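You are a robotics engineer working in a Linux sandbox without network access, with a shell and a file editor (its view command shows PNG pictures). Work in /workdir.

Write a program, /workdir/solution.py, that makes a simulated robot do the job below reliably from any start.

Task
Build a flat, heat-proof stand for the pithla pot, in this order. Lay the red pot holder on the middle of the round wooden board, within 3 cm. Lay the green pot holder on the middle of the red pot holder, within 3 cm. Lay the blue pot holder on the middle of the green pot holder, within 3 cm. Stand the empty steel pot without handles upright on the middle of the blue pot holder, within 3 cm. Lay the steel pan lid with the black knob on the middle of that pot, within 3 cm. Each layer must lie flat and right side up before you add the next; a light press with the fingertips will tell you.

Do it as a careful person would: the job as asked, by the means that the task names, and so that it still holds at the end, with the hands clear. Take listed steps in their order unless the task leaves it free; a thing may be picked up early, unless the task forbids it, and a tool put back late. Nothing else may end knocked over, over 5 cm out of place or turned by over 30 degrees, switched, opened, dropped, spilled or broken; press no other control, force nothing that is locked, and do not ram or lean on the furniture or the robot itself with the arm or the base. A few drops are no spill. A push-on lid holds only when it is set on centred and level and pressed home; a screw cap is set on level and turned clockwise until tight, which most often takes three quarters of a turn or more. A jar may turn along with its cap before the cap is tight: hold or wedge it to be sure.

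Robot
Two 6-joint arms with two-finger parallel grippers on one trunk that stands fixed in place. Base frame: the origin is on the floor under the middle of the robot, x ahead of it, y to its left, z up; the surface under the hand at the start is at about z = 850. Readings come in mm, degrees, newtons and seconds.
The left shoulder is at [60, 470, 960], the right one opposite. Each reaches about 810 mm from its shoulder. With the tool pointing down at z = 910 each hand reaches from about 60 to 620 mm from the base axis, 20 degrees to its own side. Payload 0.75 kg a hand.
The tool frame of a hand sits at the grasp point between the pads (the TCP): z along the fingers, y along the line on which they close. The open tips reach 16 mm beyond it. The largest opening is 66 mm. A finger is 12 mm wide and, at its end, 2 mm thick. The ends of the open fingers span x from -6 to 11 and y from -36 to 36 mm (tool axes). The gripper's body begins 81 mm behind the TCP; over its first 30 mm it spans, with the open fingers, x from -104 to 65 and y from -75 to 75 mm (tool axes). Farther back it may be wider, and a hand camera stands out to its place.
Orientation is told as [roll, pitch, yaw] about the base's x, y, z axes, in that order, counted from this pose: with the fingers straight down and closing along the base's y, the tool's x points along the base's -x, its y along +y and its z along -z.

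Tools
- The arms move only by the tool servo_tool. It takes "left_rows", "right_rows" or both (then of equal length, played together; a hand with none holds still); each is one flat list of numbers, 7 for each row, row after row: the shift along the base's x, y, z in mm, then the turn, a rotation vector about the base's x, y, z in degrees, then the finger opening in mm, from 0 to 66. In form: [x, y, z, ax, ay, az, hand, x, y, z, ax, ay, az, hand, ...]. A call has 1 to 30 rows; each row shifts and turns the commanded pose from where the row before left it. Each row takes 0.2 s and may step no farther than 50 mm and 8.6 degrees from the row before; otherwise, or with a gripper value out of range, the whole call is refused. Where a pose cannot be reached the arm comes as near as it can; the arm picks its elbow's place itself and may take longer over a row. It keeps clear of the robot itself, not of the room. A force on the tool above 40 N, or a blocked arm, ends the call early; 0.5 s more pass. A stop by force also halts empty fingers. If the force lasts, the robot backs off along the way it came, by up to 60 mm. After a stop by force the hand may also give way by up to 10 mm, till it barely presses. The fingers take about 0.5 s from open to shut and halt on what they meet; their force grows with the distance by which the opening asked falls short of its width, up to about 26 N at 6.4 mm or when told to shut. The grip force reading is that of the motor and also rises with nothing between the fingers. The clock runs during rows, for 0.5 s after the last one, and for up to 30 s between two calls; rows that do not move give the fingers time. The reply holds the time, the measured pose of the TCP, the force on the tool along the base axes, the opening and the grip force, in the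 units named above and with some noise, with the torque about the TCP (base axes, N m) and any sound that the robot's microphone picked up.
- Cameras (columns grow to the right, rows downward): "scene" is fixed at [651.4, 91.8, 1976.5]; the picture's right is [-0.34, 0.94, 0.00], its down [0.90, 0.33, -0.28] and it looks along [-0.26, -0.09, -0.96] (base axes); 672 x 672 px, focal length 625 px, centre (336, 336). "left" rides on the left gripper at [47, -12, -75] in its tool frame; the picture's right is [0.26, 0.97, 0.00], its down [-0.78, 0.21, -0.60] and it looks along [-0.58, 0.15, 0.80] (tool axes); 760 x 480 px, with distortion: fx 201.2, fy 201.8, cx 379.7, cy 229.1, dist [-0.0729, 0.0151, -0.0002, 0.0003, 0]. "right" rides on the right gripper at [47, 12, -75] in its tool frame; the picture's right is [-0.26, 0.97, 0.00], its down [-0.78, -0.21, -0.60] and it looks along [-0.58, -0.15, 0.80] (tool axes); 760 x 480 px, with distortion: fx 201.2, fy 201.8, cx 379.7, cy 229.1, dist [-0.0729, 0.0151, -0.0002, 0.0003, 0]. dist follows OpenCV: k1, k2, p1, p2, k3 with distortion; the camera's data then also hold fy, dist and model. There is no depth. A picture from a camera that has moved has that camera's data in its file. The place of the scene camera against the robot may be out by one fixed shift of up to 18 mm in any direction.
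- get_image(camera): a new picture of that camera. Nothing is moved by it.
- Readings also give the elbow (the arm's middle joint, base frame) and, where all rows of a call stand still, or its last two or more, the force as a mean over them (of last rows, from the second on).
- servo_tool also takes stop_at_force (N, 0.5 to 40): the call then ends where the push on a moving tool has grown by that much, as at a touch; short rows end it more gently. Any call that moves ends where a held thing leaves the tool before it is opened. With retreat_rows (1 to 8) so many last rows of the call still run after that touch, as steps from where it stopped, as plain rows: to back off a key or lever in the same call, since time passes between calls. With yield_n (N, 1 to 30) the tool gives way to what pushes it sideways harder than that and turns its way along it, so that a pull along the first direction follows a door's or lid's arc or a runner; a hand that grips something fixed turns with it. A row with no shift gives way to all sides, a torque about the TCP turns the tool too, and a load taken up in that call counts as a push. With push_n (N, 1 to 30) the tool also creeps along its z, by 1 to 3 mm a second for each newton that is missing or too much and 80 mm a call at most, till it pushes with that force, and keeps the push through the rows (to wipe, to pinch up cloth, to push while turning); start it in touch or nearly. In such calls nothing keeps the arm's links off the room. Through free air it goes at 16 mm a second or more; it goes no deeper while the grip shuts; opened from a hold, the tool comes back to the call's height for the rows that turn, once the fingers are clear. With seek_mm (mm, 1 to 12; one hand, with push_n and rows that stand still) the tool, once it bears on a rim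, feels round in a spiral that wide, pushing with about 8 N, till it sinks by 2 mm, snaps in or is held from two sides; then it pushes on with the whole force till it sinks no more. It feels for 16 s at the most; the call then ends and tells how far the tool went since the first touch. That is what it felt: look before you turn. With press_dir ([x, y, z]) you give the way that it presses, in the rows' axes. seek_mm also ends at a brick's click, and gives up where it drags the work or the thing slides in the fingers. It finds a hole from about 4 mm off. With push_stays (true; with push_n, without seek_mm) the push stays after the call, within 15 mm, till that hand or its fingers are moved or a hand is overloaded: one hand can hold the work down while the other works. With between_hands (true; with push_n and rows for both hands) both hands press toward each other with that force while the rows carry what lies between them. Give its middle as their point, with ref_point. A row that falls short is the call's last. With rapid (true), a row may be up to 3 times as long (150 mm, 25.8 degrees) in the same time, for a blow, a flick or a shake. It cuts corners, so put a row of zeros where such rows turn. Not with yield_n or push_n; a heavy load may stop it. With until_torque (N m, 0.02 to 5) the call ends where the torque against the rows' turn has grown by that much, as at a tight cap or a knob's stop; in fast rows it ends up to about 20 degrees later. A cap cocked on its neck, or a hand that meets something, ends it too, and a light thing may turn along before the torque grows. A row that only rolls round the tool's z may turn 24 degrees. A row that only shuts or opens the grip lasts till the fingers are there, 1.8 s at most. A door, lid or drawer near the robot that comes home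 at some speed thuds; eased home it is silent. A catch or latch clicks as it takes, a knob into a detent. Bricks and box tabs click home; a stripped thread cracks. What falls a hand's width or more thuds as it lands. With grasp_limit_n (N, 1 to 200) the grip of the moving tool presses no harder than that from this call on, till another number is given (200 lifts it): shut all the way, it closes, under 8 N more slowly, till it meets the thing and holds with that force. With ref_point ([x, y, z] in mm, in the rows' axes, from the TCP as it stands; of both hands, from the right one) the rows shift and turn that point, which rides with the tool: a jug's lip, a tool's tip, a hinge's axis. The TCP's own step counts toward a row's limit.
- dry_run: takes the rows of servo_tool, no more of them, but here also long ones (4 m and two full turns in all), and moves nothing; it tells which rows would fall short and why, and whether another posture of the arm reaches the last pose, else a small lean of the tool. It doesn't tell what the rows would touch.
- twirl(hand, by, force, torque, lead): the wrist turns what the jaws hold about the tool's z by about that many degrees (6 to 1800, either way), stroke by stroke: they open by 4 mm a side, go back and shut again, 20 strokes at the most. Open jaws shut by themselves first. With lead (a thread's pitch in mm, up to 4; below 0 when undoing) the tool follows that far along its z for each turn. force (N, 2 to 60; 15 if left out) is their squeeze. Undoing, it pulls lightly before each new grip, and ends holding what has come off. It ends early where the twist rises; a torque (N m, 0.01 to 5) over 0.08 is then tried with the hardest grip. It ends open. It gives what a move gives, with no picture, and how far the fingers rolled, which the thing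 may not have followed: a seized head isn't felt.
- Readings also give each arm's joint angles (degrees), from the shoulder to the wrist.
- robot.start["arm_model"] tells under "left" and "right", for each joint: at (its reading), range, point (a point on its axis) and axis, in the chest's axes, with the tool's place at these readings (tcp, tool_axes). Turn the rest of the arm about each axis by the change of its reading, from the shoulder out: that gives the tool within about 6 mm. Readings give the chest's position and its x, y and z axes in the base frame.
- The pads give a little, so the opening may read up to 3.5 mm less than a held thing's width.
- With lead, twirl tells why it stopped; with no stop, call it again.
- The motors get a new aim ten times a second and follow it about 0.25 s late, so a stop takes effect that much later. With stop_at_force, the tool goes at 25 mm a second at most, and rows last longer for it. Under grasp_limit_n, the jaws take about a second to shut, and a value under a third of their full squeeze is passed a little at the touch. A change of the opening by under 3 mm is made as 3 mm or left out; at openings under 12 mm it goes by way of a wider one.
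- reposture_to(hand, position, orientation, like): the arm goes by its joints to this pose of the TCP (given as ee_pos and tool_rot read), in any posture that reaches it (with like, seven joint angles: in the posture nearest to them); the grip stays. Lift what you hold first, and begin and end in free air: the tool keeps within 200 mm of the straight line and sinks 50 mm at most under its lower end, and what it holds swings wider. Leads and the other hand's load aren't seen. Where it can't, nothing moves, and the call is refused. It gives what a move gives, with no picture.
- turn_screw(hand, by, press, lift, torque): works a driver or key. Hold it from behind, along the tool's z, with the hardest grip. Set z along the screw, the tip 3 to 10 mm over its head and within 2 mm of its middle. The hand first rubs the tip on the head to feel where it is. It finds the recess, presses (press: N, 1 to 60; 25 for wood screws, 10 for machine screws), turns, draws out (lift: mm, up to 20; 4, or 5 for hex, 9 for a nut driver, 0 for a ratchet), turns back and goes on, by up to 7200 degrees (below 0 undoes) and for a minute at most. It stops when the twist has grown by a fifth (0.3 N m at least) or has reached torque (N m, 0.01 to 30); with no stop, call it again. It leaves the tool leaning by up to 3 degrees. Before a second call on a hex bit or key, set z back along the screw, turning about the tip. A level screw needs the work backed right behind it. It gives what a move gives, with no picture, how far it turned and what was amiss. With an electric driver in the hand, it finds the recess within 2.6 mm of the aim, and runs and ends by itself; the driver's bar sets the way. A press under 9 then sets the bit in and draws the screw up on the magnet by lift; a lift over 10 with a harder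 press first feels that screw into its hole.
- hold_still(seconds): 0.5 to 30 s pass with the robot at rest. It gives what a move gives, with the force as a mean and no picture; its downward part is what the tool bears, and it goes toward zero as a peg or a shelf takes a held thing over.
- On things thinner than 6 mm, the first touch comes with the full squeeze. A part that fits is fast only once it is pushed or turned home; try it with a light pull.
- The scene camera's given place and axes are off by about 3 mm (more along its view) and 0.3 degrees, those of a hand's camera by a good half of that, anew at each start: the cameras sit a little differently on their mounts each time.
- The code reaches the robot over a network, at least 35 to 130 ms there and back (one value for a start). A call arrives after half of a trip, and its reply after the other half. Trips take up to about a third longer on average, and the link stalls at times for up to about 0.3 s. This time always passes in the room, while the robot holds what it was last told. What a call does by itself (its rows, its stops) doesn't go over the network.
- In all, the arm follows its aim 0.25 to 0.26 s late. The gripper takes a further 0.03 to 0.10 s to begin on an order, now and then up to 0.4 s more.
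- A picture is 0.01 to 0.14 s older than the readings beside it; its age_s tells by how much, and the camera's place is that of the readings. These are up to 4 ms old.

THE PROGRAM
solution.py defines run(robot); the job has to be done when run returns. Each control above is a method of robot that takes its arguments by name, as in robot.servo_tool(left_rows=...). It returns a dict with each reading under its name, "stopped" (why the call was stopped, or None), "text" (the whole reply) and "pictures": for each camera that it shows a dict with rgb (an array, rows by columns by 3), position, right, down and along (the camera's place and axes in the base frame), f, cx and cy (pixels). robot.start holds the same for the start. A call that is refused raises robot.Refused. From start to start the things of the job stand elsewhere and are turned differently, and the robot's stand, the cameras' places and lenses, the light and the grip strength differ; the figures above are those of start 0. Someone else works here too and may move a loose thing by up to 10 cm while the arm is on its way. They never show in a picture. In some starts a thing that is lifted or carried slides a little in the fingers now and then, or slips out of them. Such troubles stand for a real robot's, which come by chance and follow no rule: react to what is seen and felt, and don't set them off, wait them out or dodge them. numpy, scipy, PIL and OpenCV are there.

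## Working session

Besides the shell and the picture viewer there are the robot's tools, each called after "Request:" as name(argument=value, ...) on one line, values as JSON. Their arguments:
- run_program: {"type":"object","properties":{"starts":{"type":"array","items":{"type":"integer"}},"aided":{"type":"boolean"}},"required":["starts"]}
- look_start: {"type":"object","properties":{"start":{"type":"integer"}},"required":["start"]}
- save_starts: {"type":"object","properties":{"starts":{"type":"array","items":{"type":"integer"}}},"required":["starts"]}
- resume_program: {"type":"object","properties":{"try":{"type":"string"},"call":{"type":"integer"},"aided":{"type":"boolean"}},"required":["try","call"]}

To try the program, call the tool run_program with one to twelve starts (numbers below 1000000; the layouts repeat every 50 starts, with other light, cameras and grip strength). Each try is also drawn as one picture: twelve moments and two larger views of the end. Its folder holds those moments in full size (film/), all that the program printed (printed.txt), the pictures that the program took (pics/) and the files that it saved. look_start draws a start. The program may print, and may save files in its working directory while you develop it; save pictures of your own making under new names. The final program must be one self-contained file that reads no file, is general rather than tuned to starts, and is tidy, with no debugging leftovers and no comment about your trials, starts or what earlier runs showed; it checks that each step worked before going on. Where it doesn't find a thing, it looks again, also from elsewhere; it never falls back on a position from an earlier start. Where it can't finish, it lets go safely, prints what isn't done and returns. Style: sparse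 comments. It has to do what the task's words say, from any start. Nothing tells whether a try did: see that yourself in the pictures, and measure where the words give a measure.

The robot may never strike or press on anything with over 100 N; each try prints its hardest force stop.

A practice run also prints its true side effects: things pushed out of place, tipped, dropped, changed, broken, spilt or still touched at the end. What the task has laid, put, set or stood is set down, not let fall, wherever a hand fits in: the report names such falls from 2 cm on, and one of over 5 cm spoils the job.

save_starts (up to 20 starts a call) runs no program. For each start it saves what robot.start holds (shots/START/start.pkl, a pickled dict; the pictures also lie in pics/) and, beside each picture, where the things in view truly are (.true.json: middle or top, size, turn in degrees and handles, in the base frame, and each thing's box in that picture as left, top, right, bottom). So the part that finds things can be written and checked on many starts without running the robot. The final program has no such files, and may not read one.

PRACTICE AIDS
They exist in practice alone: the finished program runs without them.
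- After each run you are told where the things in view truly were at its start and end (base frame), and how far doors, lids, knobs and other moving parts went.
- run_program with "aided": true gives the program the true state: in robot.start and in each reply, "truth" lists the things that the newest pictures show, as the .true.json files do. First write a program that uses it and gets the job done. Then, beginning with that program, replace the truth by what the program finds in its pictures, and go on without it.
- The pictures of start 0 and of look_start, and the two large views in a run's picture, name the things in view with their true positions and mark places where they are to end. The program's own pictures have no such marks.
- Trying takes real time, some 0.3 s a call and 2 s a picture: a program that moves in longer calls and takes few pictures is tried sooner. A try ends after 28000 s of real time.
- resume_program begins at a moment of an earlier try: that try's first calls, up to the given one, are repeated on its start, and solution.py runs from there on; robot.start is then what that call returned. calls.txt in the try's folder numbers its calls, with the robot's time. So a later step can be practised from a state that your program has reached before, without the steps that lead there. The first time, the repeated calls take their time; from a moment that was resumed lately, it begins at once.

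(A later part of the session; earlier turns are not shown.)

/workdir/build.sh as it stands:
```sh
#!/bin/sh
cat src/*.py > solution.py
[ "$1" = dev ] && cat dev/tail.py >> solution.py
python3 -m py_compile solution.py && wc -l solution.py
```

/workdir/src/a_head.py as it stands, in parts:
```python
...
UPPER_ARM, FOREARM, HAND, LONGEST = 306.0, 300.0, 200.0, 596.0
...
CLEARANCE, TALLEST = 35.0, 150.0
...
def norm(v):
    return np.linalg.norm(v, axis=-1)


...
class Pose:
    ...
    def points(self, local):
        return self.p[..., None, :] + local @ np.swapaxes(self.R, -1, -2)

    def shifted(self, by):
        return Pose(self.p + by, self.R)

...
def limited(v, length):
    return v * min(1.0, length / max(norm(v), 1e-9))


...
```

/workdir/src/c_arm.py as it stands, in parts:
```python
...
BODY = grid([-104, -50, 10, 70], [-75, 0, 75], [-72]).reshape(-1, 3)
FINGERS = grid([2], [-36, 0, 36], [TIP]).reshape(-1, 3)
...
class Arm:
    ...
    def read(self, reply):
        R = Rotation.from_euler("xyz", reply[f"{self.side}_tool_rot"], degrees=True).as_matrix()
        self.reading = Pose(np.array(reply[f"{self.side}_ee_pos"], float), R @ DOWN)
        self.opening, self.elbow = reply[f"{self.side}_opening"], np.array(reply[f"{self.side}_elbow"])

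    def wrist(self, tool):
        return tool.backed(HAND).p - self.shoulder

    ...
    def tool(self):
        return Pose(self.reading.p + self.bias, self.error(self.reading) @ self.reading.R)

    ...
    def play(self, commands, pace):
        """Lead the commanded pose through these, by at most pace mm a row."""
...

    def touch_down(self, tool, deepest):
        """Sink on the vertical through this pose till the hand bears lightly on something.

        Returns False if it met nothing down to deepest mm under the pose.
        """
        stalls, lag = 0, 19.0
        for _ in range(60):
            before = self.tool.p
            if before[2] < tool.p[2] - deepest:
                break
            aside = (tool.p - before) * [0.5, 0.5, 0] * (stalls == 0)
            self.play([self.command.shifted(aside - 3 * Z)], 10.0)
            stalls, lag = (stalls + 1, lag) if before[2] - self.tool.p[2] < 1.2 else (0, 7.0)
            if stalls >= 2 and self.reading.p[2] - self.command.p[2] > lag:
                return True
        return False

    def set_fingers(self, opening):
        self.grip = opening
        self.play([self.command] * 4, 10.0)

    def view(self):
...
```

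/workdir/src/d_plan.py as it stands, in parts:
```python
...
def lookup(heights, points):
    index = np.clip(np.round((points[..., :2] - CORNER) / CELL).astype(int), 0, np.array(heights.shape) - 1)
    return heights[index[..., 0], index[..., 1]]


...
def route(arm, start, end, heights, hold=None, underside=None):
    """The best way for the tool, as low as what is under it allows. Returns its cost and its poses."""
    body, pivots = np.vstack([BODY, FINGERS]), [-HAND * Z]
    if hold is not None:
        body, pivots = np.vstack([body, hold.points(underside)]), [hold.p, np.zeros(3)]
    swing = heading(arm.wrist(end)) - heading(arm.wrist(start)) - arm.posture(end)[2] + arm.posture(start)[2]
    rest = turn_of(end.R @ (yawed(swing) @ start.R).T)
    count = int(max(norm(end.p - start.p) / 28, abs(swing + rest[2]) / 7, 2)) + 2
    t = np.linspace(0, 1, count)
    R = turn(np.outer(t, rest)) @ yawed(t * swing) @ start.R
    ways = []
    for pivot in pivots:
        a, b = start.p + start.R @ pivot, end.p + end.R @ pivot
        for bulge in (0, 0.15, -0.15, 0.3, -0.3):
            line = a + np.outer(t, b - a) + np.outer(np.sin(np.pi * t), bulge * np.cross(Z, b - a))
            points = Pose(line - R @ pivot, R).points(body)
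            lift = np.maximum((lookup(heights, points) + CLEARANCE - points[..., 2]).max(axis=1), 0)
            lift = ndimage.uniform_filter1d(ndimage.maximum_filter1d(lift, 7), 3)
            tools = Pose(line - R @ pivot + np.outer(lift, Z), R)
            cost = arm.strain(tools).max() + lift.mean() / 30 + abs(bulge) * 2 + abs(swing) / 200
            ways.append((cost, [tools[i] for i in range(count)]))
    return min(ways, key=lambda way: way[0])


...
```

View /tmp/m.png

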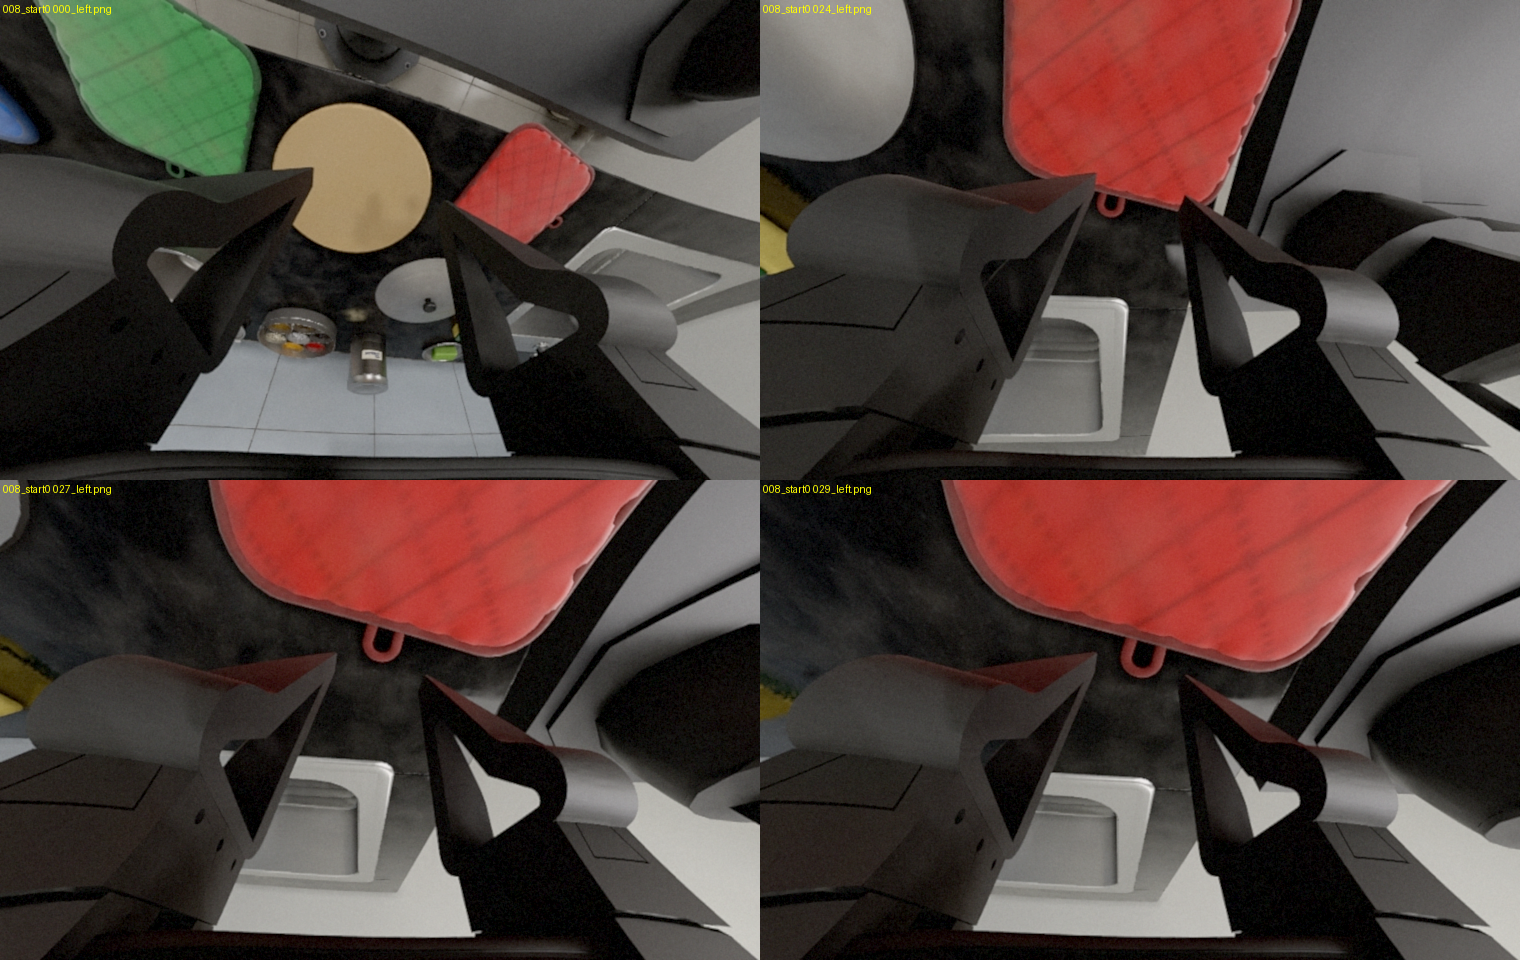

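```bash
cd /workdir && python3 - <<'E'
c=open('src/c_arm.py').read()
i=c.index('    def touch_down');j=c.index('    def set_fingers')
c=c[:i]+'''    def touch_down(self, tool, deepest):
        """Sink on the vertical through this pose till the hand meets something, then ease the push.

        Returns False if it met nothing down to deepest mm under the pose.
        """
        step = np.clip(norm(self.wrist(tool)[:2]) / 170, 1.5, 3.0)
        stalls, most_stalls, most_force = 0, 12, 20.0
        while self.tool.p[2] > tool.p[2] - deepest:
            before = self.tool.p
            aside = limited((tool.p - before) * [0.5, 0.5, 0], 2.0) * (stalls == 0)
            self.play([self.command.shifted(aside - step * Z)], 10.0)
            if before[2] - self.tool.p[2] > 0.4 * step and self.upthrust < most_force + 5:
                stalls, most_stalls, most_force = 0, 3, self.upthrust + 5
                continue
            stalls += 1
            if stalls >= most_stalls or self.upthrust > most_force:
                self.play([self.command.shifted((min(stalls, 3) + 1.5) * step * Z)], 10.0)
                return True
        return False

'''+c[j:]
c=c.replace('''np.array(reply[f"{self.side}_elbow"])
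''','''np.array(reply[f"{self.side}_elbow"])
        self.upthrust = reply[f"{self.side}_ft_force"][2]
''')
open('src/c_arm.py','w').write(c)
d=open('src/d_plan.py').read()
d=d.replace('''    body, pivots = np.vstack([BODY, FINGERS]), [-HAND * Z]
    if hold is not None:
        body, pivots = np.vstack([body, hold.points(underside)]), [hold.p, np.zeros(3)]
''','''    body, pivots, clearance = np.vstack([BODY, FINGERS]), [-HAND * Z], CLEARANCE + 25
    if hold is not None:
        body, pivots, clearance = np.vstack([body, hold.points(underside)]), [hold.p, np.zeros(3)], CLEARANCE
''').replace("lookup(heights, points) + CLEARANCE - points","lookup(heights, points) + clearance - points")
open('src/d_plan.py','w').write(d)
E
./build.sh dev
```

```text
1007 solution.py
```

Request:
run_program(starts=[0], aided=true)

```text
start 0: the program ran to its end; ended at 170 s after 155 calls; force stops 0; side effects: none; picture: runs/009_start0/film.png
truly, at the start (base frame, mm): pot holder middle [316.0, 346.0, 856.0], turned -11.0 degrees; round rolling board middle [370.0, 70.0, 861.0], turned -90.0 degrees; pot holder middle [316.0, -174.0, 856.0], turned -103.0 degrees; pot holder middle [332.0, -438.0, 856.0], turned -95.0 degrees; small steel pot middle [566.0, -174.0, 894.0], turned -108.0 degrees; steel pan lid middle [590.0, 290.0, 870.0], turned -90.0 degrees; top brown cabinet drawer middle [521.0, 100.0, 728.0], slid to 0.0 (shut 0.0, open 575.0)
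truly, at the end (base frame, mm): pot holder middle [363.0, 78.0, 878.0], turned -15.0 degrees; round rolling board middle [367.0, 72.0, 861.0], turned -88.0 degrees; pot holder middle [359.0, 67.0, 888.0], turned 147.0 degrees; pot holder middle [332.0, -438.0, 856.0], turned -95.0 degrees; small steel pot middle [566.0, -174.0, 894.0], turned -108.0 degrees; steel pan lid middle [590.0, 290.0, 870.0], turned -90.0 degrees
truly, parts that move: top brown cabinet drawer slides from 0 (shut) to 575 (open) mm: 0 at the start, 0 to 0 on the way, 0 at the end; tap spout turns from 0 (shut) to 60 (open) degrees: 0 at the start, 0 to 0 on the way, 0 at the end; big burner knob turns from 0 (shut) to 170 (open) degrees: 0 at the start, 0 to 0 on the way, 0 at the end
[16] choose red p left cost 1 lean 0 camx -1.0 stack [361.9  61.  878. ]
[90] choose green right cost 4 lean 0 camx 1.0 stack [364.1  71.5 890. ]
Traceback (most recent call last):
  File "solution.py", line 1005, in run
    try: _run(_Proxy(robot))
         ~~~~^^^^^^^^^^^^^^^
  File "solution.py", line 942, in run
    Job(robot).run()
    ~~~~~~~~~~~~~~^^
  File "solution.py", line 931, in run
    self.survey()
    ~~~~~~~~~~~^^
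  File "solution.py", line 984, in g
    try: r = f(s, *a, **k)
             ~^^^^^^^^^^^^
  File "solution.py", line 767, in survey
    raise Stuck(f"the {thing.name} was not found")
<run_path>.Stuck: the red pot holder was not found
```

```bash
cd /workdir && sed -n '/^TAKE/,$p' runs/009_start0/log.txt | cut -c1-170 | sed 's/span.bend.spin//' | head -175 | tail -165
```

```text
  [22] l p [333.5 441.8 893.9] lead [ 2.1 -2.5 -9.5] [-0.3  1.4  0.1] op 44.5 f [0.6 0.8 6.8]  [301.5  53.8 -84.1] 
  [23] l p [332.8 439.8 889.3] lead [ 5.3 -2.3 -7.3] [-0.5  0.9 -0.2] op 44.5 f [-8.3  2.4  4. ]  [301.3  53.6 -84.7] 
  [24] l p [337.  439.1 891. ] lead [ 4.4 -1.4 -6.7] [-0.5  0.5  0.1] op 44.5 f [-9.6 -0.3 -0.2]  [305.3  53.8 -83.8] 
SIGHT red pot holder
  [25] PIC 5 left truth [316.0, 346.0, 856.0] yaw -11.0 tilt 0 z [850.0, 862.0]
  => sight 0.30396323877645454 bias [-9.4 -1.3 -3.3] twist [-0.4  1.1  1.6]
  [26] l p [339.2 439.4 881.2] lead [  1.3  -0.8 -10.6] [-0.4  1.2  0.2] op 44.5 f [ 0.4 -1.2  6.9]  [300.3  50.7 -83.9] 
  [27] l p [337.8 440.3 877.1] lead [ -0.3  -1.1 -10.4] [-0.5  1.2  0.1] op 44.5 f [ 1.2 -1.2  7.4]  [299.5  50.6 -84.3] 
  [28] l p [336.1 440.4 876. ] lead [-0.3 -1.5 -9.1] [-0.6  0.9 -0.1] op 44.5 f [ 2.6 -0.3  6.3]  [298.5  50.6 -84.3] 
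  [29] l p [335.4 440.6 875. ] lead [ 0.4 -1.9 -9.7] [-0.5  1.  -0.1] op 44.5 f [ 1.8 -0.2  6.4]  [297.1  50.3 -84.2] 
  [30] l p [335.7 440.3 874.4] lead [  0.5  -1.9 -10.6] [-0.5  1.   0. ] op 44.5 f [0.5 0.2 7.3]  [297.2  50.1 -84.2] 
  [31] l p [336.2 440.  872.3] lead [  0.   -1.6 -10.1] [-0.5  1.   0. ] op 44.5 f [0.2 0.3 7.1]  [296.9  49.7 -84.2] 
  [32] l p [335.7 440.2 870.4] lead [ 0.5 -1.8 -9.8] [-0.5  1.1  0. ] op 44.5 f [1.8 0.9 6.7]  [295.4  49.1 -84.2] 
  [33] l p [335.8 440.2 868.7] lead [ 0.6 -1.9 -9.7] [-0.5  1.   0. ] op 44.5 f [ 0.  -0.8  6.7]  [295.2  48.9 -84.2] 
  [34] l p [335.2 440.1 867.1] lead [ 1.4 -1.9 -9.7] [-0.5  1.   0. ] op 44.5 f [ 2.  -0.6  6.9]  [294.   48.5 -84.3] 
  [35] l p [335.8 440.2 866.4] lead [  1.3  -2.  -10.5] [-0.6  1.   0. ] op 44.8 f [-1.5  1.6 14.4]  [294.3  48.4 -84.4] 
  [36] l p [336.2 440.3 866.3] lead [  1.   -2.2 -12. ] [-0.6  1.1  0. ] op 45.4 f [-3.3  1.6 22. ]  [294.3  48.2 -84.3] 
  [37] l p [335.9 440.3 866.4] lead [ 1.3 -2.2 -8.2] [-0.6  1.   0. ] op 44.8 f [ 0.8 -0.4 10.1]  [294.4  48.4 -84.4] 
  [38] l p [335.4 440.  866.4] lead [ 1.8 -1.9 -8.2] [-0.5  1.   0.1] op 17.3 f [ 1.4  1.3 11.3]  [294.   48.4 -84.2] 
CARRY red pot holder round board
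  [39] l p [331.  439.9 883.7] lead [ 6.2 -1.8  2.5] [-0.7 -0.7  0.1] op 17.3 f [  1.4  -1.1 -10.5]  [302.1  53.9 -84.2] 
  [40] l p [336.5 440.1 894.5] lead [ 5.1 -1.9  2.4] [-0.7 -1.   0.1] op 17.3 f [  1.1  -0.8 -10.7]  [307.2  54.9 -84. ] 
MEASURE_HOLD
  [41] PIC 6 left truth [317.0, 346.0, 884.0] yaw -11.0 tilt 0 z [878.0, 891.0]
  => measure_hold hold [107.5  -1.5   7.8] lean [ 0.3  0.3 -0. ] pose [307.8 333.  883.6] op 17.3
  [42] l p [377.  269.8 938.4] lead [ 3.5 -5.6 -4.6] [-0.5  0.9 -0.1] op 17.3 f [-10.3   7.6  -4.1]  [ 406.7   64.8 -108.1] 
  [43] l p [398.1 167.4 929.6] lead [ 3.1 -6.4 -1.9] [-1.   0.7 -0.2] op 17.3 f [-12.2  11.2  -2.7]  [ 482.5   72.3 -115.5] 
PUT red pot holder round board
MEASURE_HOLD
  [44] PIC 7 left truth [373.0, 76.0, 921.0] yaw -15.0 tilt 1 z [913.0, 928.0]
  => measure_hold hold [107.7  -2.4   7.5] lean [ 0.6  0.4 -0. ] pose [363.3  61.3 918.8] op 17.3
  [45] l p [400.3 163.4 918.9] lead [-0.2 -2.8 -7.9] [-0.7  0.8 -0.3] op 17.3 f [ 2.7 -0.9  4.7]  [ 479.5   69.6 -115.2] 
  [46] l p [396.8 166.6 909.2] lead [ 0.1 -2.4 -4.2] [-0.8  0.6 -0.2] op 17.3 f [ 3.3 -3.8  3.3]  [ 473.4   68.1 -115.1] 
  [47] l p [396.4 167.  908.7] lead [ 0.7 -2.4 -0. ] [-0.8  0.4 -0.1] op 17.3 f [ 2.9 -3.2 -1.2]  [ 473.    68.1 -115.1] 
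  [48] l p [396.1 168.5 908.4] lead [ 1.6 -3.9  4.4] [-1.4  0.1 -0.1] op 17.3 f [-1.5  1.9 -3.5]  [ 472.7   68.3 -115.3] 
  [49] l p [395.1 168.  909.2] lead [ 3.6 -4.9  8.1] [-1.8 -0.5 -0. ] op 17.3 f [-4.9  2.9 -7.2]  [ 473.1   68.6 -115.1] 
  [50] l p [396.1 167.6 910.3] lead [ 4.5 -5.5 10.7] [-2.1 -0.9  0.1] op 17.3 f [-1.   1.  -4.2]  [ 473.8   68.7 -115.1] 
  [51] PIC 8 scene truth [371.0, 77.0, 901.0] yaw -15.0 tilt 1 z [894.0, 909.0]
  [52] l p [399.  164.9 908.3] lead [ 1.9 -4.6  5.3] [-1.5 -0.2  0.1] op 17.3 f [10.  -8.1  0.5]  [ 472.1   66.8 -115.2] 
  [53] l p [398.1 163.8 907.7] lead [ 0.3 -2.6  0.5] [-1.   0.5  0.2] op 17.3 f [ 4.2 -2.8  0.5]  [ 472.3   66.8 -115.4] 
  [54] l p [395.8 165.6 905.4] lead [ 0.9 -2.4 -2. ] [-0.8  0.9  0.1] op 17.3 f [ 4.4 -4.4  2.5]  [ 470.2   66.7 -115.7] 
SET_DOWN
  [55] l p [395.7 165.5 904.2] lead [ 1.4 -2.2 -3.5] [-0.8  0.8  0.1] op 17.3 f [ 5.3 -4.2  4. ]  [ 470.1   66.6 -115.6] 
  [56] l p [395.4 166.1 902.2] lead [ 2.  -2.7 -4.1] [-0.7  1.   0.1] op 17.3 f [ 3.2 -3.1  3.6]  [ 468.3   66.  -115.7] 
  [57] l p [394.9 166.1 899.8] lead [ 3.1 -2.9 -4.3] [-0.9  0.6  0.1] op 17.3 f [-7.5  4.4  1.1]  [ 468.4   66.  -115.6] 
  [58] l p [395.4 165.7 898.6] lead [ 3.3 -2.6 -5.7] [-0.8  0.7  0.1] op 17.3 f [-1.7 -0.1  4.5]  [ 468.4   65.8 -115.6] 
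  [59] l p [396.2 165.3 895.4] lead [ 3.1 -2.2 -5.2] [-0.8  0.7  0.1] op 17.3 f [-1.2 -0.4  4.4]  [ 468.3   65.4 -115.6] 
  [60] l p [396.9 165.5 894.5] lead [ 2.5 -2.1 -6.9] [-0.7  0.8  0.1] op 17.3 f [-0.2 -1.7  5.9]  [ 467.9   65.1 -115.5] 
  [61] l p [397.2 165.5 891.5] lead [ 2.2 -2.1 -6.5] [-0.8  0.7  0.1] op 17.3 f [-0.1 -0.2  3.9]  [ 467.7   64.8 -115.5] 
  [62] l p [397.2 165.3 889.4] lead [ 1.8 -1.8 -7. ] [-0.7  0.8  0.1] op 17.3 f [ 0.9 -2.5  5.9]  [ 466.8   64.3 -115.4] 
  [63] l p [397.  165.4 887.9] lead [ 1.6 -1.7 -8.2] [-0.7  0.9  0.1] op 17.3 f [ 3.  -2.4 10.3]  [ 465.9   63.9 -115.5] 
  [64] l p [397.2 165.4 887.8] lead [  1.1  -1.5 -10.7] [-0.6  0.9  0.1] op 17.3 f [ 6.  -4.9 16.7]  [ 465.6   63.7 -115.4] 
  [65] l p [397.  165.4 887.8] lead [ 1.3 -1.5 -4.1] [-0.6  0.9  0.1] op 17.3 f [-4.1  3.7  3.4]  [ 465.4   63.7 -115.4] 
  [66] l p [396.9 165.2 887.9] lead [ 0.1  0.2 -6.1] [-0.4  0.7 -0.1] op 17.3 f [ 8.9 -8.6 11.8]  [ 464.8   63.5 -116.3] 
LET_GO
  [67] l p [397.3 165.2 888.7] lead [-0.3  0.2 -6.9] [-0.4  0.9 -0. ] op 44.3 f [-2.1  2.  -1.4]  [ 464.4   63.2 -116.3] 
  [68] l p [393.6 169.4 934.9] lead [ 2.4 -3.6 13.8] [-1.9 -0.9 -0. ] op 44.3 f [ 1.6  0.7 -7.3]  [ 480.5   72.9 -116.6] 
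SURVEY
PARK
  [69] l p [ 131.1  249.7 1076. ] lead [-2.3  0.4 -2.7] [-0.2 -1.3 -0.2] op 44.3 f [ 3.1 -5.7 -1.5]  [390.8  93.    5. ] 
PARK
  [70] PIC 9 scene truth [369.0, 76.0, 878.0] yaw -13.0 tilt 0 z [872.0, 884.0]
  => survey rou[359.4  68.5 861. ]0 red[360.1  61.  878. ]77 gre[ 298.7 -177.4  856. ]-13 blu[ 315.5 -445.6  856. ]-5 ste[ 563. -179.  938.]0 pan[585.3 289.7 851. ]-0
OFFSET red pot holder
  => offset red p 2.9
PRESS red pot holder
  [71] l p [368.9  61.7 953.7] lead [ 0.1 -0.6 -5.4] [ 0.6 -1.   0.6] op 12.3 f [-4.8  7.   2.4]  [544.2  83.5   2.8] 
  [72] l p [370.5  63.3 923.3] lead [-1.5 -2.8 -7.4] [ 1.1 -1.2  0.2] op 12.3 f [ 2.1 -1.5  4.8]  [532.8  77.8   1.7] 
  [73] l p [367.9  63.1 917.1] lead [-0.4 -4.8 -3.2] [ 0.6 -1.3 -0.1] op 12.3 f [-10.7  15.1  -2.1]  [531.8  77.6   1.2] 
  [74] l p [367.6  61.3 918. ] lead [ 0.9 -5.   0.1] [ 0.2 -1.2 -0.3] op 12.3 f [-6.4  9.9  0.3]  [533.   77.8   1.2] 
  [75] l p [368.4  59.8 920.4] lead [ 1.5 -3.6  1. ] [ 0.1 -1.2  0.1] op 12.3 f [-10.6  12.2  -3.6]  [534.3  78.    1.8] 
  [76] l p [368.9  59.6 920.4] lead [ 1.3 -2.8 -2. ] [ 0.1 -1.1  0.1] op 12.3 f [ 1.8 -2.4  4.1]  [534.4  77.9   1.8] 
  [77] l p [369.4  59.  920.2] lead [ 0.8 -2.2 -4.8] [ 0.4 -1.   0.1] op 12.3 f [-0.1 -1.1  4.7]  [534.1  77.5   1.8] 
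  [78] l p [369.2  59.3 917.3] lead [ 1.  -2.5 -4.9] [ 0.4 -1.   0.1] op 12.3 f [ 2.  -3.6  5.2]  [532.9  77.    1.8] 
  [79] l p [369.4  59.3 915. ] lead [ 0.6 -1.6 -5.6] [ 0.5 -0.9  0.1] op 12.3 f [ 1.6 -3.5  5.9]  [532.   76.5   1.8] 
  [80] l p [369.  60. 912.] lead [ 0.8 -1.4 -5.5] [ 0.5 -0.9  0.1] op 12.3 f [ 2.6 -3.7  5. ]  [530.3  75.9   1.8] 
  [81] l p [368.9  60.4 909.4] lead [ 0.9 -1.2 -5.9] [ 0.5 -1.   0.1] op 12.3 f [ 2.2 -3.8  5.9]  [529.2  75.4   1.9] 
  [82] l p [367.9  61.4 905.6] lead [ 1.9 -1.9 -5.1] [ 0.4 -1.   0.1] op 12.3 f [ 2.4 -4.7  5.5]  [527.2  74.7   1.9] 
  [83] l p [368.9  61.6 904.1] lead [ 1.4 -2.2 -6.6] [ 0.6 -0.9  0.1] op 12.3 f [ 1.2 -3.1  6.2]  [526.5  74.3   2. ] 
  [84] l p [369.1  61.5 902.4] lead [ 1.3 -2.4 -7.9] [ 0.7 -0.9  0.1] op 12.3 f [ 0.5 -2.7  5.7]  [525.9  73.9   2. ] 
  [85] l p [369.4  61.2 898.4] lead [ 0.9 -2.2 -6.9] [ 0.6 -0.9  0.1] op 12.3 f [ 1.1 -1.7  6. ]  [525.6  73.5   2. ] 
  [86] l p [369.5  61.2 898.3] lead [ 0.6 -2.3 -9.7] [ 0.6 -0.8  0.1] op 12.3 f [ 8.  -9.3 15.5]  [525.3  73.3   1.9] 
  [87] l p [369.1  61.7 898.4] lead [ 1.  -2.8 -2.4] [ 0.6 -0.9  0.1] op 12.3 f [-6.6  8.8 -2. ]  [525.   73.4   2. ] 
  [88] l p [365.4  63.1 936.4] lead [ 3.6 -2.  16.9] [-1.5 -2.3  0.1] op 12.3 f [-0.5 -0.8 -8.5]  [543.5  83.9   2. ] 
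  => press red p felt 898.4 top 884
SURVEY
PARK
  [89] l p [ 129.9  250.6 1079.4] lead [-1.1 -0.5 -6.1] [ 0.1 -1.3  0.1] op 12.3 f [ 4.7 -9.8  4.8]  [392.2  93.5   5.2] 
PARK
  [90] PIC 10 scene truth [369.0, 76.0, 878.0] yaw -13.0 tilt 0 z [872.0, 884.0]
  => survey red[360.   61.1 878. ]77 gre[ 298.7 -177.4  856. ]-13 blu[ 315.6 -445.6  856. ]-5 ste[ 562.9 -179.   938. ]0 pan[585.3 289.7 851. ]0
OFFSET green pot holder
  => offset green 251.8
LAY green pot holder red pot holder
CHOOSE green pot holder red pot holder
  => choose green right cost 4 lean 0 camx 1.0 stack [364.1  71.5 890. ]
TAKE green pot holder
  [91] r p [ 362.4 -196.6  945.6] lead [ 2.4  4.1 -1.6] [ 1.4 -1.4  0.1] op 44.1 f [-13.7  -9.6  -2.8]  [ 471.7   81.7 -130.2] 
SIGHT green pot holder
  [92] PIC 11 right truth [316.0, -174.0, 856.0] yaw -103.0 tilt 0 z [850.0, 862.0]
  => sight 8.319472239488865 bias [-2.2 -7.5 -2.9] twist [-0.5  2.3  3.5]
  [93] r p [ 402.5 -191.1  914.6] lead [ 0.7  2.5 -7.3] [ 0.5 -1.3  0. ] op 44.1 f [2.4 0.8 5. ]  [ 458.1   65.3 -125.4] 
  [94] r p [ 400.2 -192.6  907.9] lead [ 1.3  2.3 -6.3] [ 0.7 -1.  -0.1] op 44.1 f [2.6 0.4 5.8]  [ 454.8   64.6 -124.6] 
SIGHT green pot holder
  [95] PIC 12 right truth [316.0, -174.0, 856.0] yaw -103.0 tilt 0 z [850.0, 862.0]
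  => sight 2.782613706303581 bias [-4.7 -6.4 -3.4] twist [-0.8  2.6  4.1]
  [96] r p [ 402.3 -192.7  890.3] lead [ 2.3  1.2 -5.2] [ 1.2 -1.1 -0.3] op 44.1 f [2.  2.2 6.3]  [ 451.7   62.1 -124.7] 
SIGHT green pot holder
  [97] PIC 13 right truth [316.0, -174.0, 856.0] yaw -103.0 tilt 0 z [850.0, 862.0]
  => sight 1.2641218316891452 bias [-5.9 -6.3 -3.9] twist [-0.5  2.7  4.2]
  [98] r p [ 403.6 -194.8  877.6] lead [ 3.2  2.1 -4.8] [ 1.  -1.1 -0.2] op 44.1 f [1.3 2.2 5.5]  [ 446.3   59.4 -124.7] 
  [99] r p [ 403.7 -195.2  872.5] lead [ 3.6  2.9 -2.3] [ 1.2 -1.4 -0.2] op 44.1 f [-5.1 -3.8  3.3]  [ 446.    59.  -124.8] 
  [100] r p [ 403.9 -195.2  869.2] lead [ 3.8  3.5 -1.5] [ 1.3 -1.5 -0.2] op 44.1 f [-6.2 -4.3  3.1]  [ 445.8   58.7 -124.8] 
  [101] r p [ 404.9 -194.5  867.7] lead [ 3.   3.4 -2.6] [ 1.1 -1.3 -0.2] op 44.1 f [-3.8 -0.8  4.6]  [ 445.9   58.3 -124.8] 
  [102] r p [ 405.1 -194.4  866.7] lead [ 2.6  3.6 -4.1] [ 1.1 -1.3 -0.2] op 44.1 f [-6.1 -4.6  5.3]  [ 445.9   58.2 -124.9] 
  [103] r p [ 405.3 -194.2  866.7] lead [ 2.4  3.4 -6.7] [ 1.2 -1.3 -0.1] op 44.6 f [-0.3 -0.7 12.8]  [ 445.9   58.1 -124.7] 
  [104] r p [ 404.8 -194.7  866.5] lead [2.9 3.9 2.4] [ 1.3 -1.5 -0.1] op 44.1 f [-7.7 -7.4 -1.2]  [ 446.2   58.4 -124.7] 
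  [105] r p [ 404.7 -194.6  866.5] lead [3.  3.8 2.4] [ 1.3 -1.6 -0.1] op 17.3 f [-1.6 -1.1  2.6]  [ 446.3   58.5 -124.8] 
CARRY green pot holder red pot holder
  [106] r p [ 401.6 -196.6  879.6] lead [ 6.1  5.8 17.3] [ 2.4 -3.  -0.1] op 17.3 f [  0.   -0.8 -10.3]  [ 452.2   62.7 -124.6] 
  [107] r p [ 406.  -192.7  896. ] lead [ 4.8  3.9 15.8] [ 2.6 -3.4 -0.1] op 17.3 f [ 2.3  2.1 -8.2]  [ 457.8   64.  -124.7] 
MEASURE_HOLD
  [108] PIC 14 right truth [317.0, -172.0, 886.0] yaw -104.0 tilt 0 z [880.0, 893.0]
  => measure_hold hold [-102.8   -0.3    7.4] lean [-0.2  0.4  0. ] pose [ 300.  -175.5  886. ] op 17.3
  [109] r p [ 387.1 -151.1  948.9] lead [2.9 4.7 9.7] [ 1.4 -2.5 -0.3] op 17.3 f [-5.2 -4.9 -6.1]  [481.   71.1 -72.7] 
  [110] r p [325.7 -31.6 952.4] lead [2.  4.4 0.1] [-0.1 -1.  -0.3] op 17.3 f [-10.9 -17.2  -4.7]  [530.3  76.7  -3.6] 
  [111] r p [318.1 -11.5 944.1] lead [ 1.9  4.8 -0.3] [-0.1 -0.6 -0.4] op 17.3 f [-10.1 -19.3  -5.4]  [546.4  80.4   4.9] 
PUT green pot holder red pot holder
MEASURE_HOLD
  [112] PIC 15 right truth [372.0, 65.0, 939.0] yaw 148.0 tilt 3 z [925.0, 952.0]
  => measure_hold hold [-102.8   -0.3    7.4] lean [-0.  -0.4  0. ] pose [364.1  71.  934. ] op 17.3
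  [113] r p [319.   -7.  929.5] lead [ 0.9  0.8 -4.3] [-0.5 -0.4  0.1] op 17.3 f [2.2 3.9 6.5]  [544.9  78.3   5.3] 
  [114] r p [317.1 -10.2 921.7] lead [ 1.8 -0.  -0.5] [-0.1 -0.6  0. ] op 17.3 f [2.6 4.6 3.7]  [541.8  77.7   4.8] 
  [115] r p [316.9 -12.3 917.7] lead [2.9 1.2 7.3] [ 0.5 -1.1 -0.1] op 17.3 f [ 6.4 12.8  2.1]  [540.1  77.3   4.7] 
  [116] r p [317.5 -13.1 917.5] lead [ 3.5  3.3 15.3] [ 1.2 -1.5 -0. ] op 17.3 f [ 5.7  8.8 -2.1]  [539.6  77.2   4.7] 
  [117] r p [318.2 -12.  922.1] lead [ 3.3  4.2 18.7] [ 1.7 -1.9  0. ] op 17.3 f [-2.7 -3.6 -8.2]  [541.6  77.9   4.7] 
  [118] r p [319.6  -9.9 924. ] lead [ 1.7  3.1 20.2] [ 1.7 -1.9  0.1] op 17.3 f [12.8 22.2  0.7]  [542.5  77.7   4.7] 
  [119] PIC 16 scene truth [373.0, 67.0, 918.0] yaw 148.0 tilt 3 z [906.0, 931.0]
  [120] r p [314.6 -11.3 926.8] lead [-0.2  3.6 18.9] [ 1.4 -1.9  0.1] op 17.3 f [13.8 22.7  0. ]  [539.2  77.1   5. ] 
  [121] PIC 17 scene truth [368.0, 65.0, 921.0] yaw 148.0 tilt 3 z [908.0, 934.0]
  [122] r p [312.3 -10.3 922. ] lead [ 0.3  3.1 12.4] [ 1.1 -1.6  0.1] op 17.3 f [10.  17.5  2.8]  [536.8  76.    5.3] 
  [123] r p [312.4 -10.4 918.2] lead [0.8 2.7 9.7] [ 0.6 -1.3  0.1] op 17.3 f [ 8.  14.1  2. ]  [535.   75.1   5.4] 
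SET_DOWN
  [124] r p [312.1 -10.8 915.6] lead [1.3 2.9 9.3] [ 0.5 -1.2  0.1] op 17.3 f [ 8.3 14.   1.7]  [533.4  74.4   5.4] 
  [125] r p [312.5 -10.  915.2] lead [1.3 2.  6.7] [ 0.2 -1.2  0.1] op 17.3 f [5.8 8.7 2.5]  [533.1  74.    5.3] 
  [126] r p [312.6  -9.8 912.9] lead [1.2 1.8 6. ] [ 0.1 -1.1  0.1] op 17.3 f [ 5.9 10.9  2.6]  [532.3  73.5   5.3] 
  [127] r p [312.3 -10.5 910. ] lead [1.7 2.  5.9] [ 0.1 -1.1  0.1] op 17.3 f [ 5.4 10.3  4. ]  [530.8  72.9   5.3] 
  [128] r p [312.2 -10.8 907.2] lead [2.  2.2 5.7] [ 0.1 -1.   0.1] op 17.3 f [5.2 9.5 3.3]  [529.3  72.3   5.3] 
  [129] r p [312.5 -10.1 907. ] lead [2.1 1.5 2.9] [-0.1 -0.9  0.1] op 17.3 f [1.1 3.4 3.5]  [529.3  72.    5.3] 
  [130] r p [312.6  -9.8 905.2] lead [2.  1.2 1.7] [-0.3 -0.8  0.1] op 17.3 f [2.2 6.7 4. ]  [528.5  71.5   5.3] 
  [131] r p [312.6  -9.9 903.3] lead [2.1 0.8 0.6] [-0.3 -0.8  0.1] op 17.3 f [2.9 6.2 4.1]  [527.5  71.    5.3] 
  [132] r p [312.3 -11.3 899.1] lead [2.6 1.7 1.8] [-0.3 -0.8  0.1] op 17.3 f [2.9 6.9 4.4]  [525.4  70.3   5.3] 
  [133] r p [312.3 -11.7 897.1] lead [2.8 2.3 0.8] [-0.3 -0.8  0.1] op 17.3 f [2.4 7.  3.6]  [524.2  69.8   5.2] 
  [134] r p [312.5 -11.5 896.9] lead [ 2.9  2.6 -2. ] [-0.3 -0.8 -0. ] op 17.3 f [3.8 8.5 8.8]  [524.4  69.8   5.1] 
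  [135] r p [312.1 -12.3 896.9] lead [3.3 3.4 5.5] [-0.2 -0.9 -0. ] op 17.3 f [-5.4 -8.6 -2.9]  [524.2  70.    5.1] 
  [136] r p [312.2 -13.1 896.8] lead [-0.1  0.8 -5.9] [-0.6 -0.2 -0. ] op 17.1 f [ 7.5 11.8 13.1]  [522.1  69.1   4.7] 
LET_GO
  [137] r p [315.7 -14.7 896.5] lead [-3.6  2.4 -5.6] [-0.8 -0.3  0.3] op 43.7 f [ 6.2  7.7 10.3]  [521.9  69.    4.5] 
  [138] r p [312.3 -20.  932.4] lead [ 3.   2.5 24. ] [ 2.1 -1.6 -0.2] op 44.1 f [-0.8  0.4 -8.2]  [535.1  77.8   4.4] 
SURVEY
PARK
PARK
  [139] r p [ 121.7 -241.6 1075.5] lead [-1.  -1.9 -1.6] [-0.1 -1.   0. ] op 44.1 f [ 4.7 11.5  4.1]  [389.   90.9   3. ] 
  [140] PIC 18 scene truth [359.0, 67.0, 888.0] yaw 147.0 tilt 1 z [880.0, 897.0]
SEEK red pot holder
```

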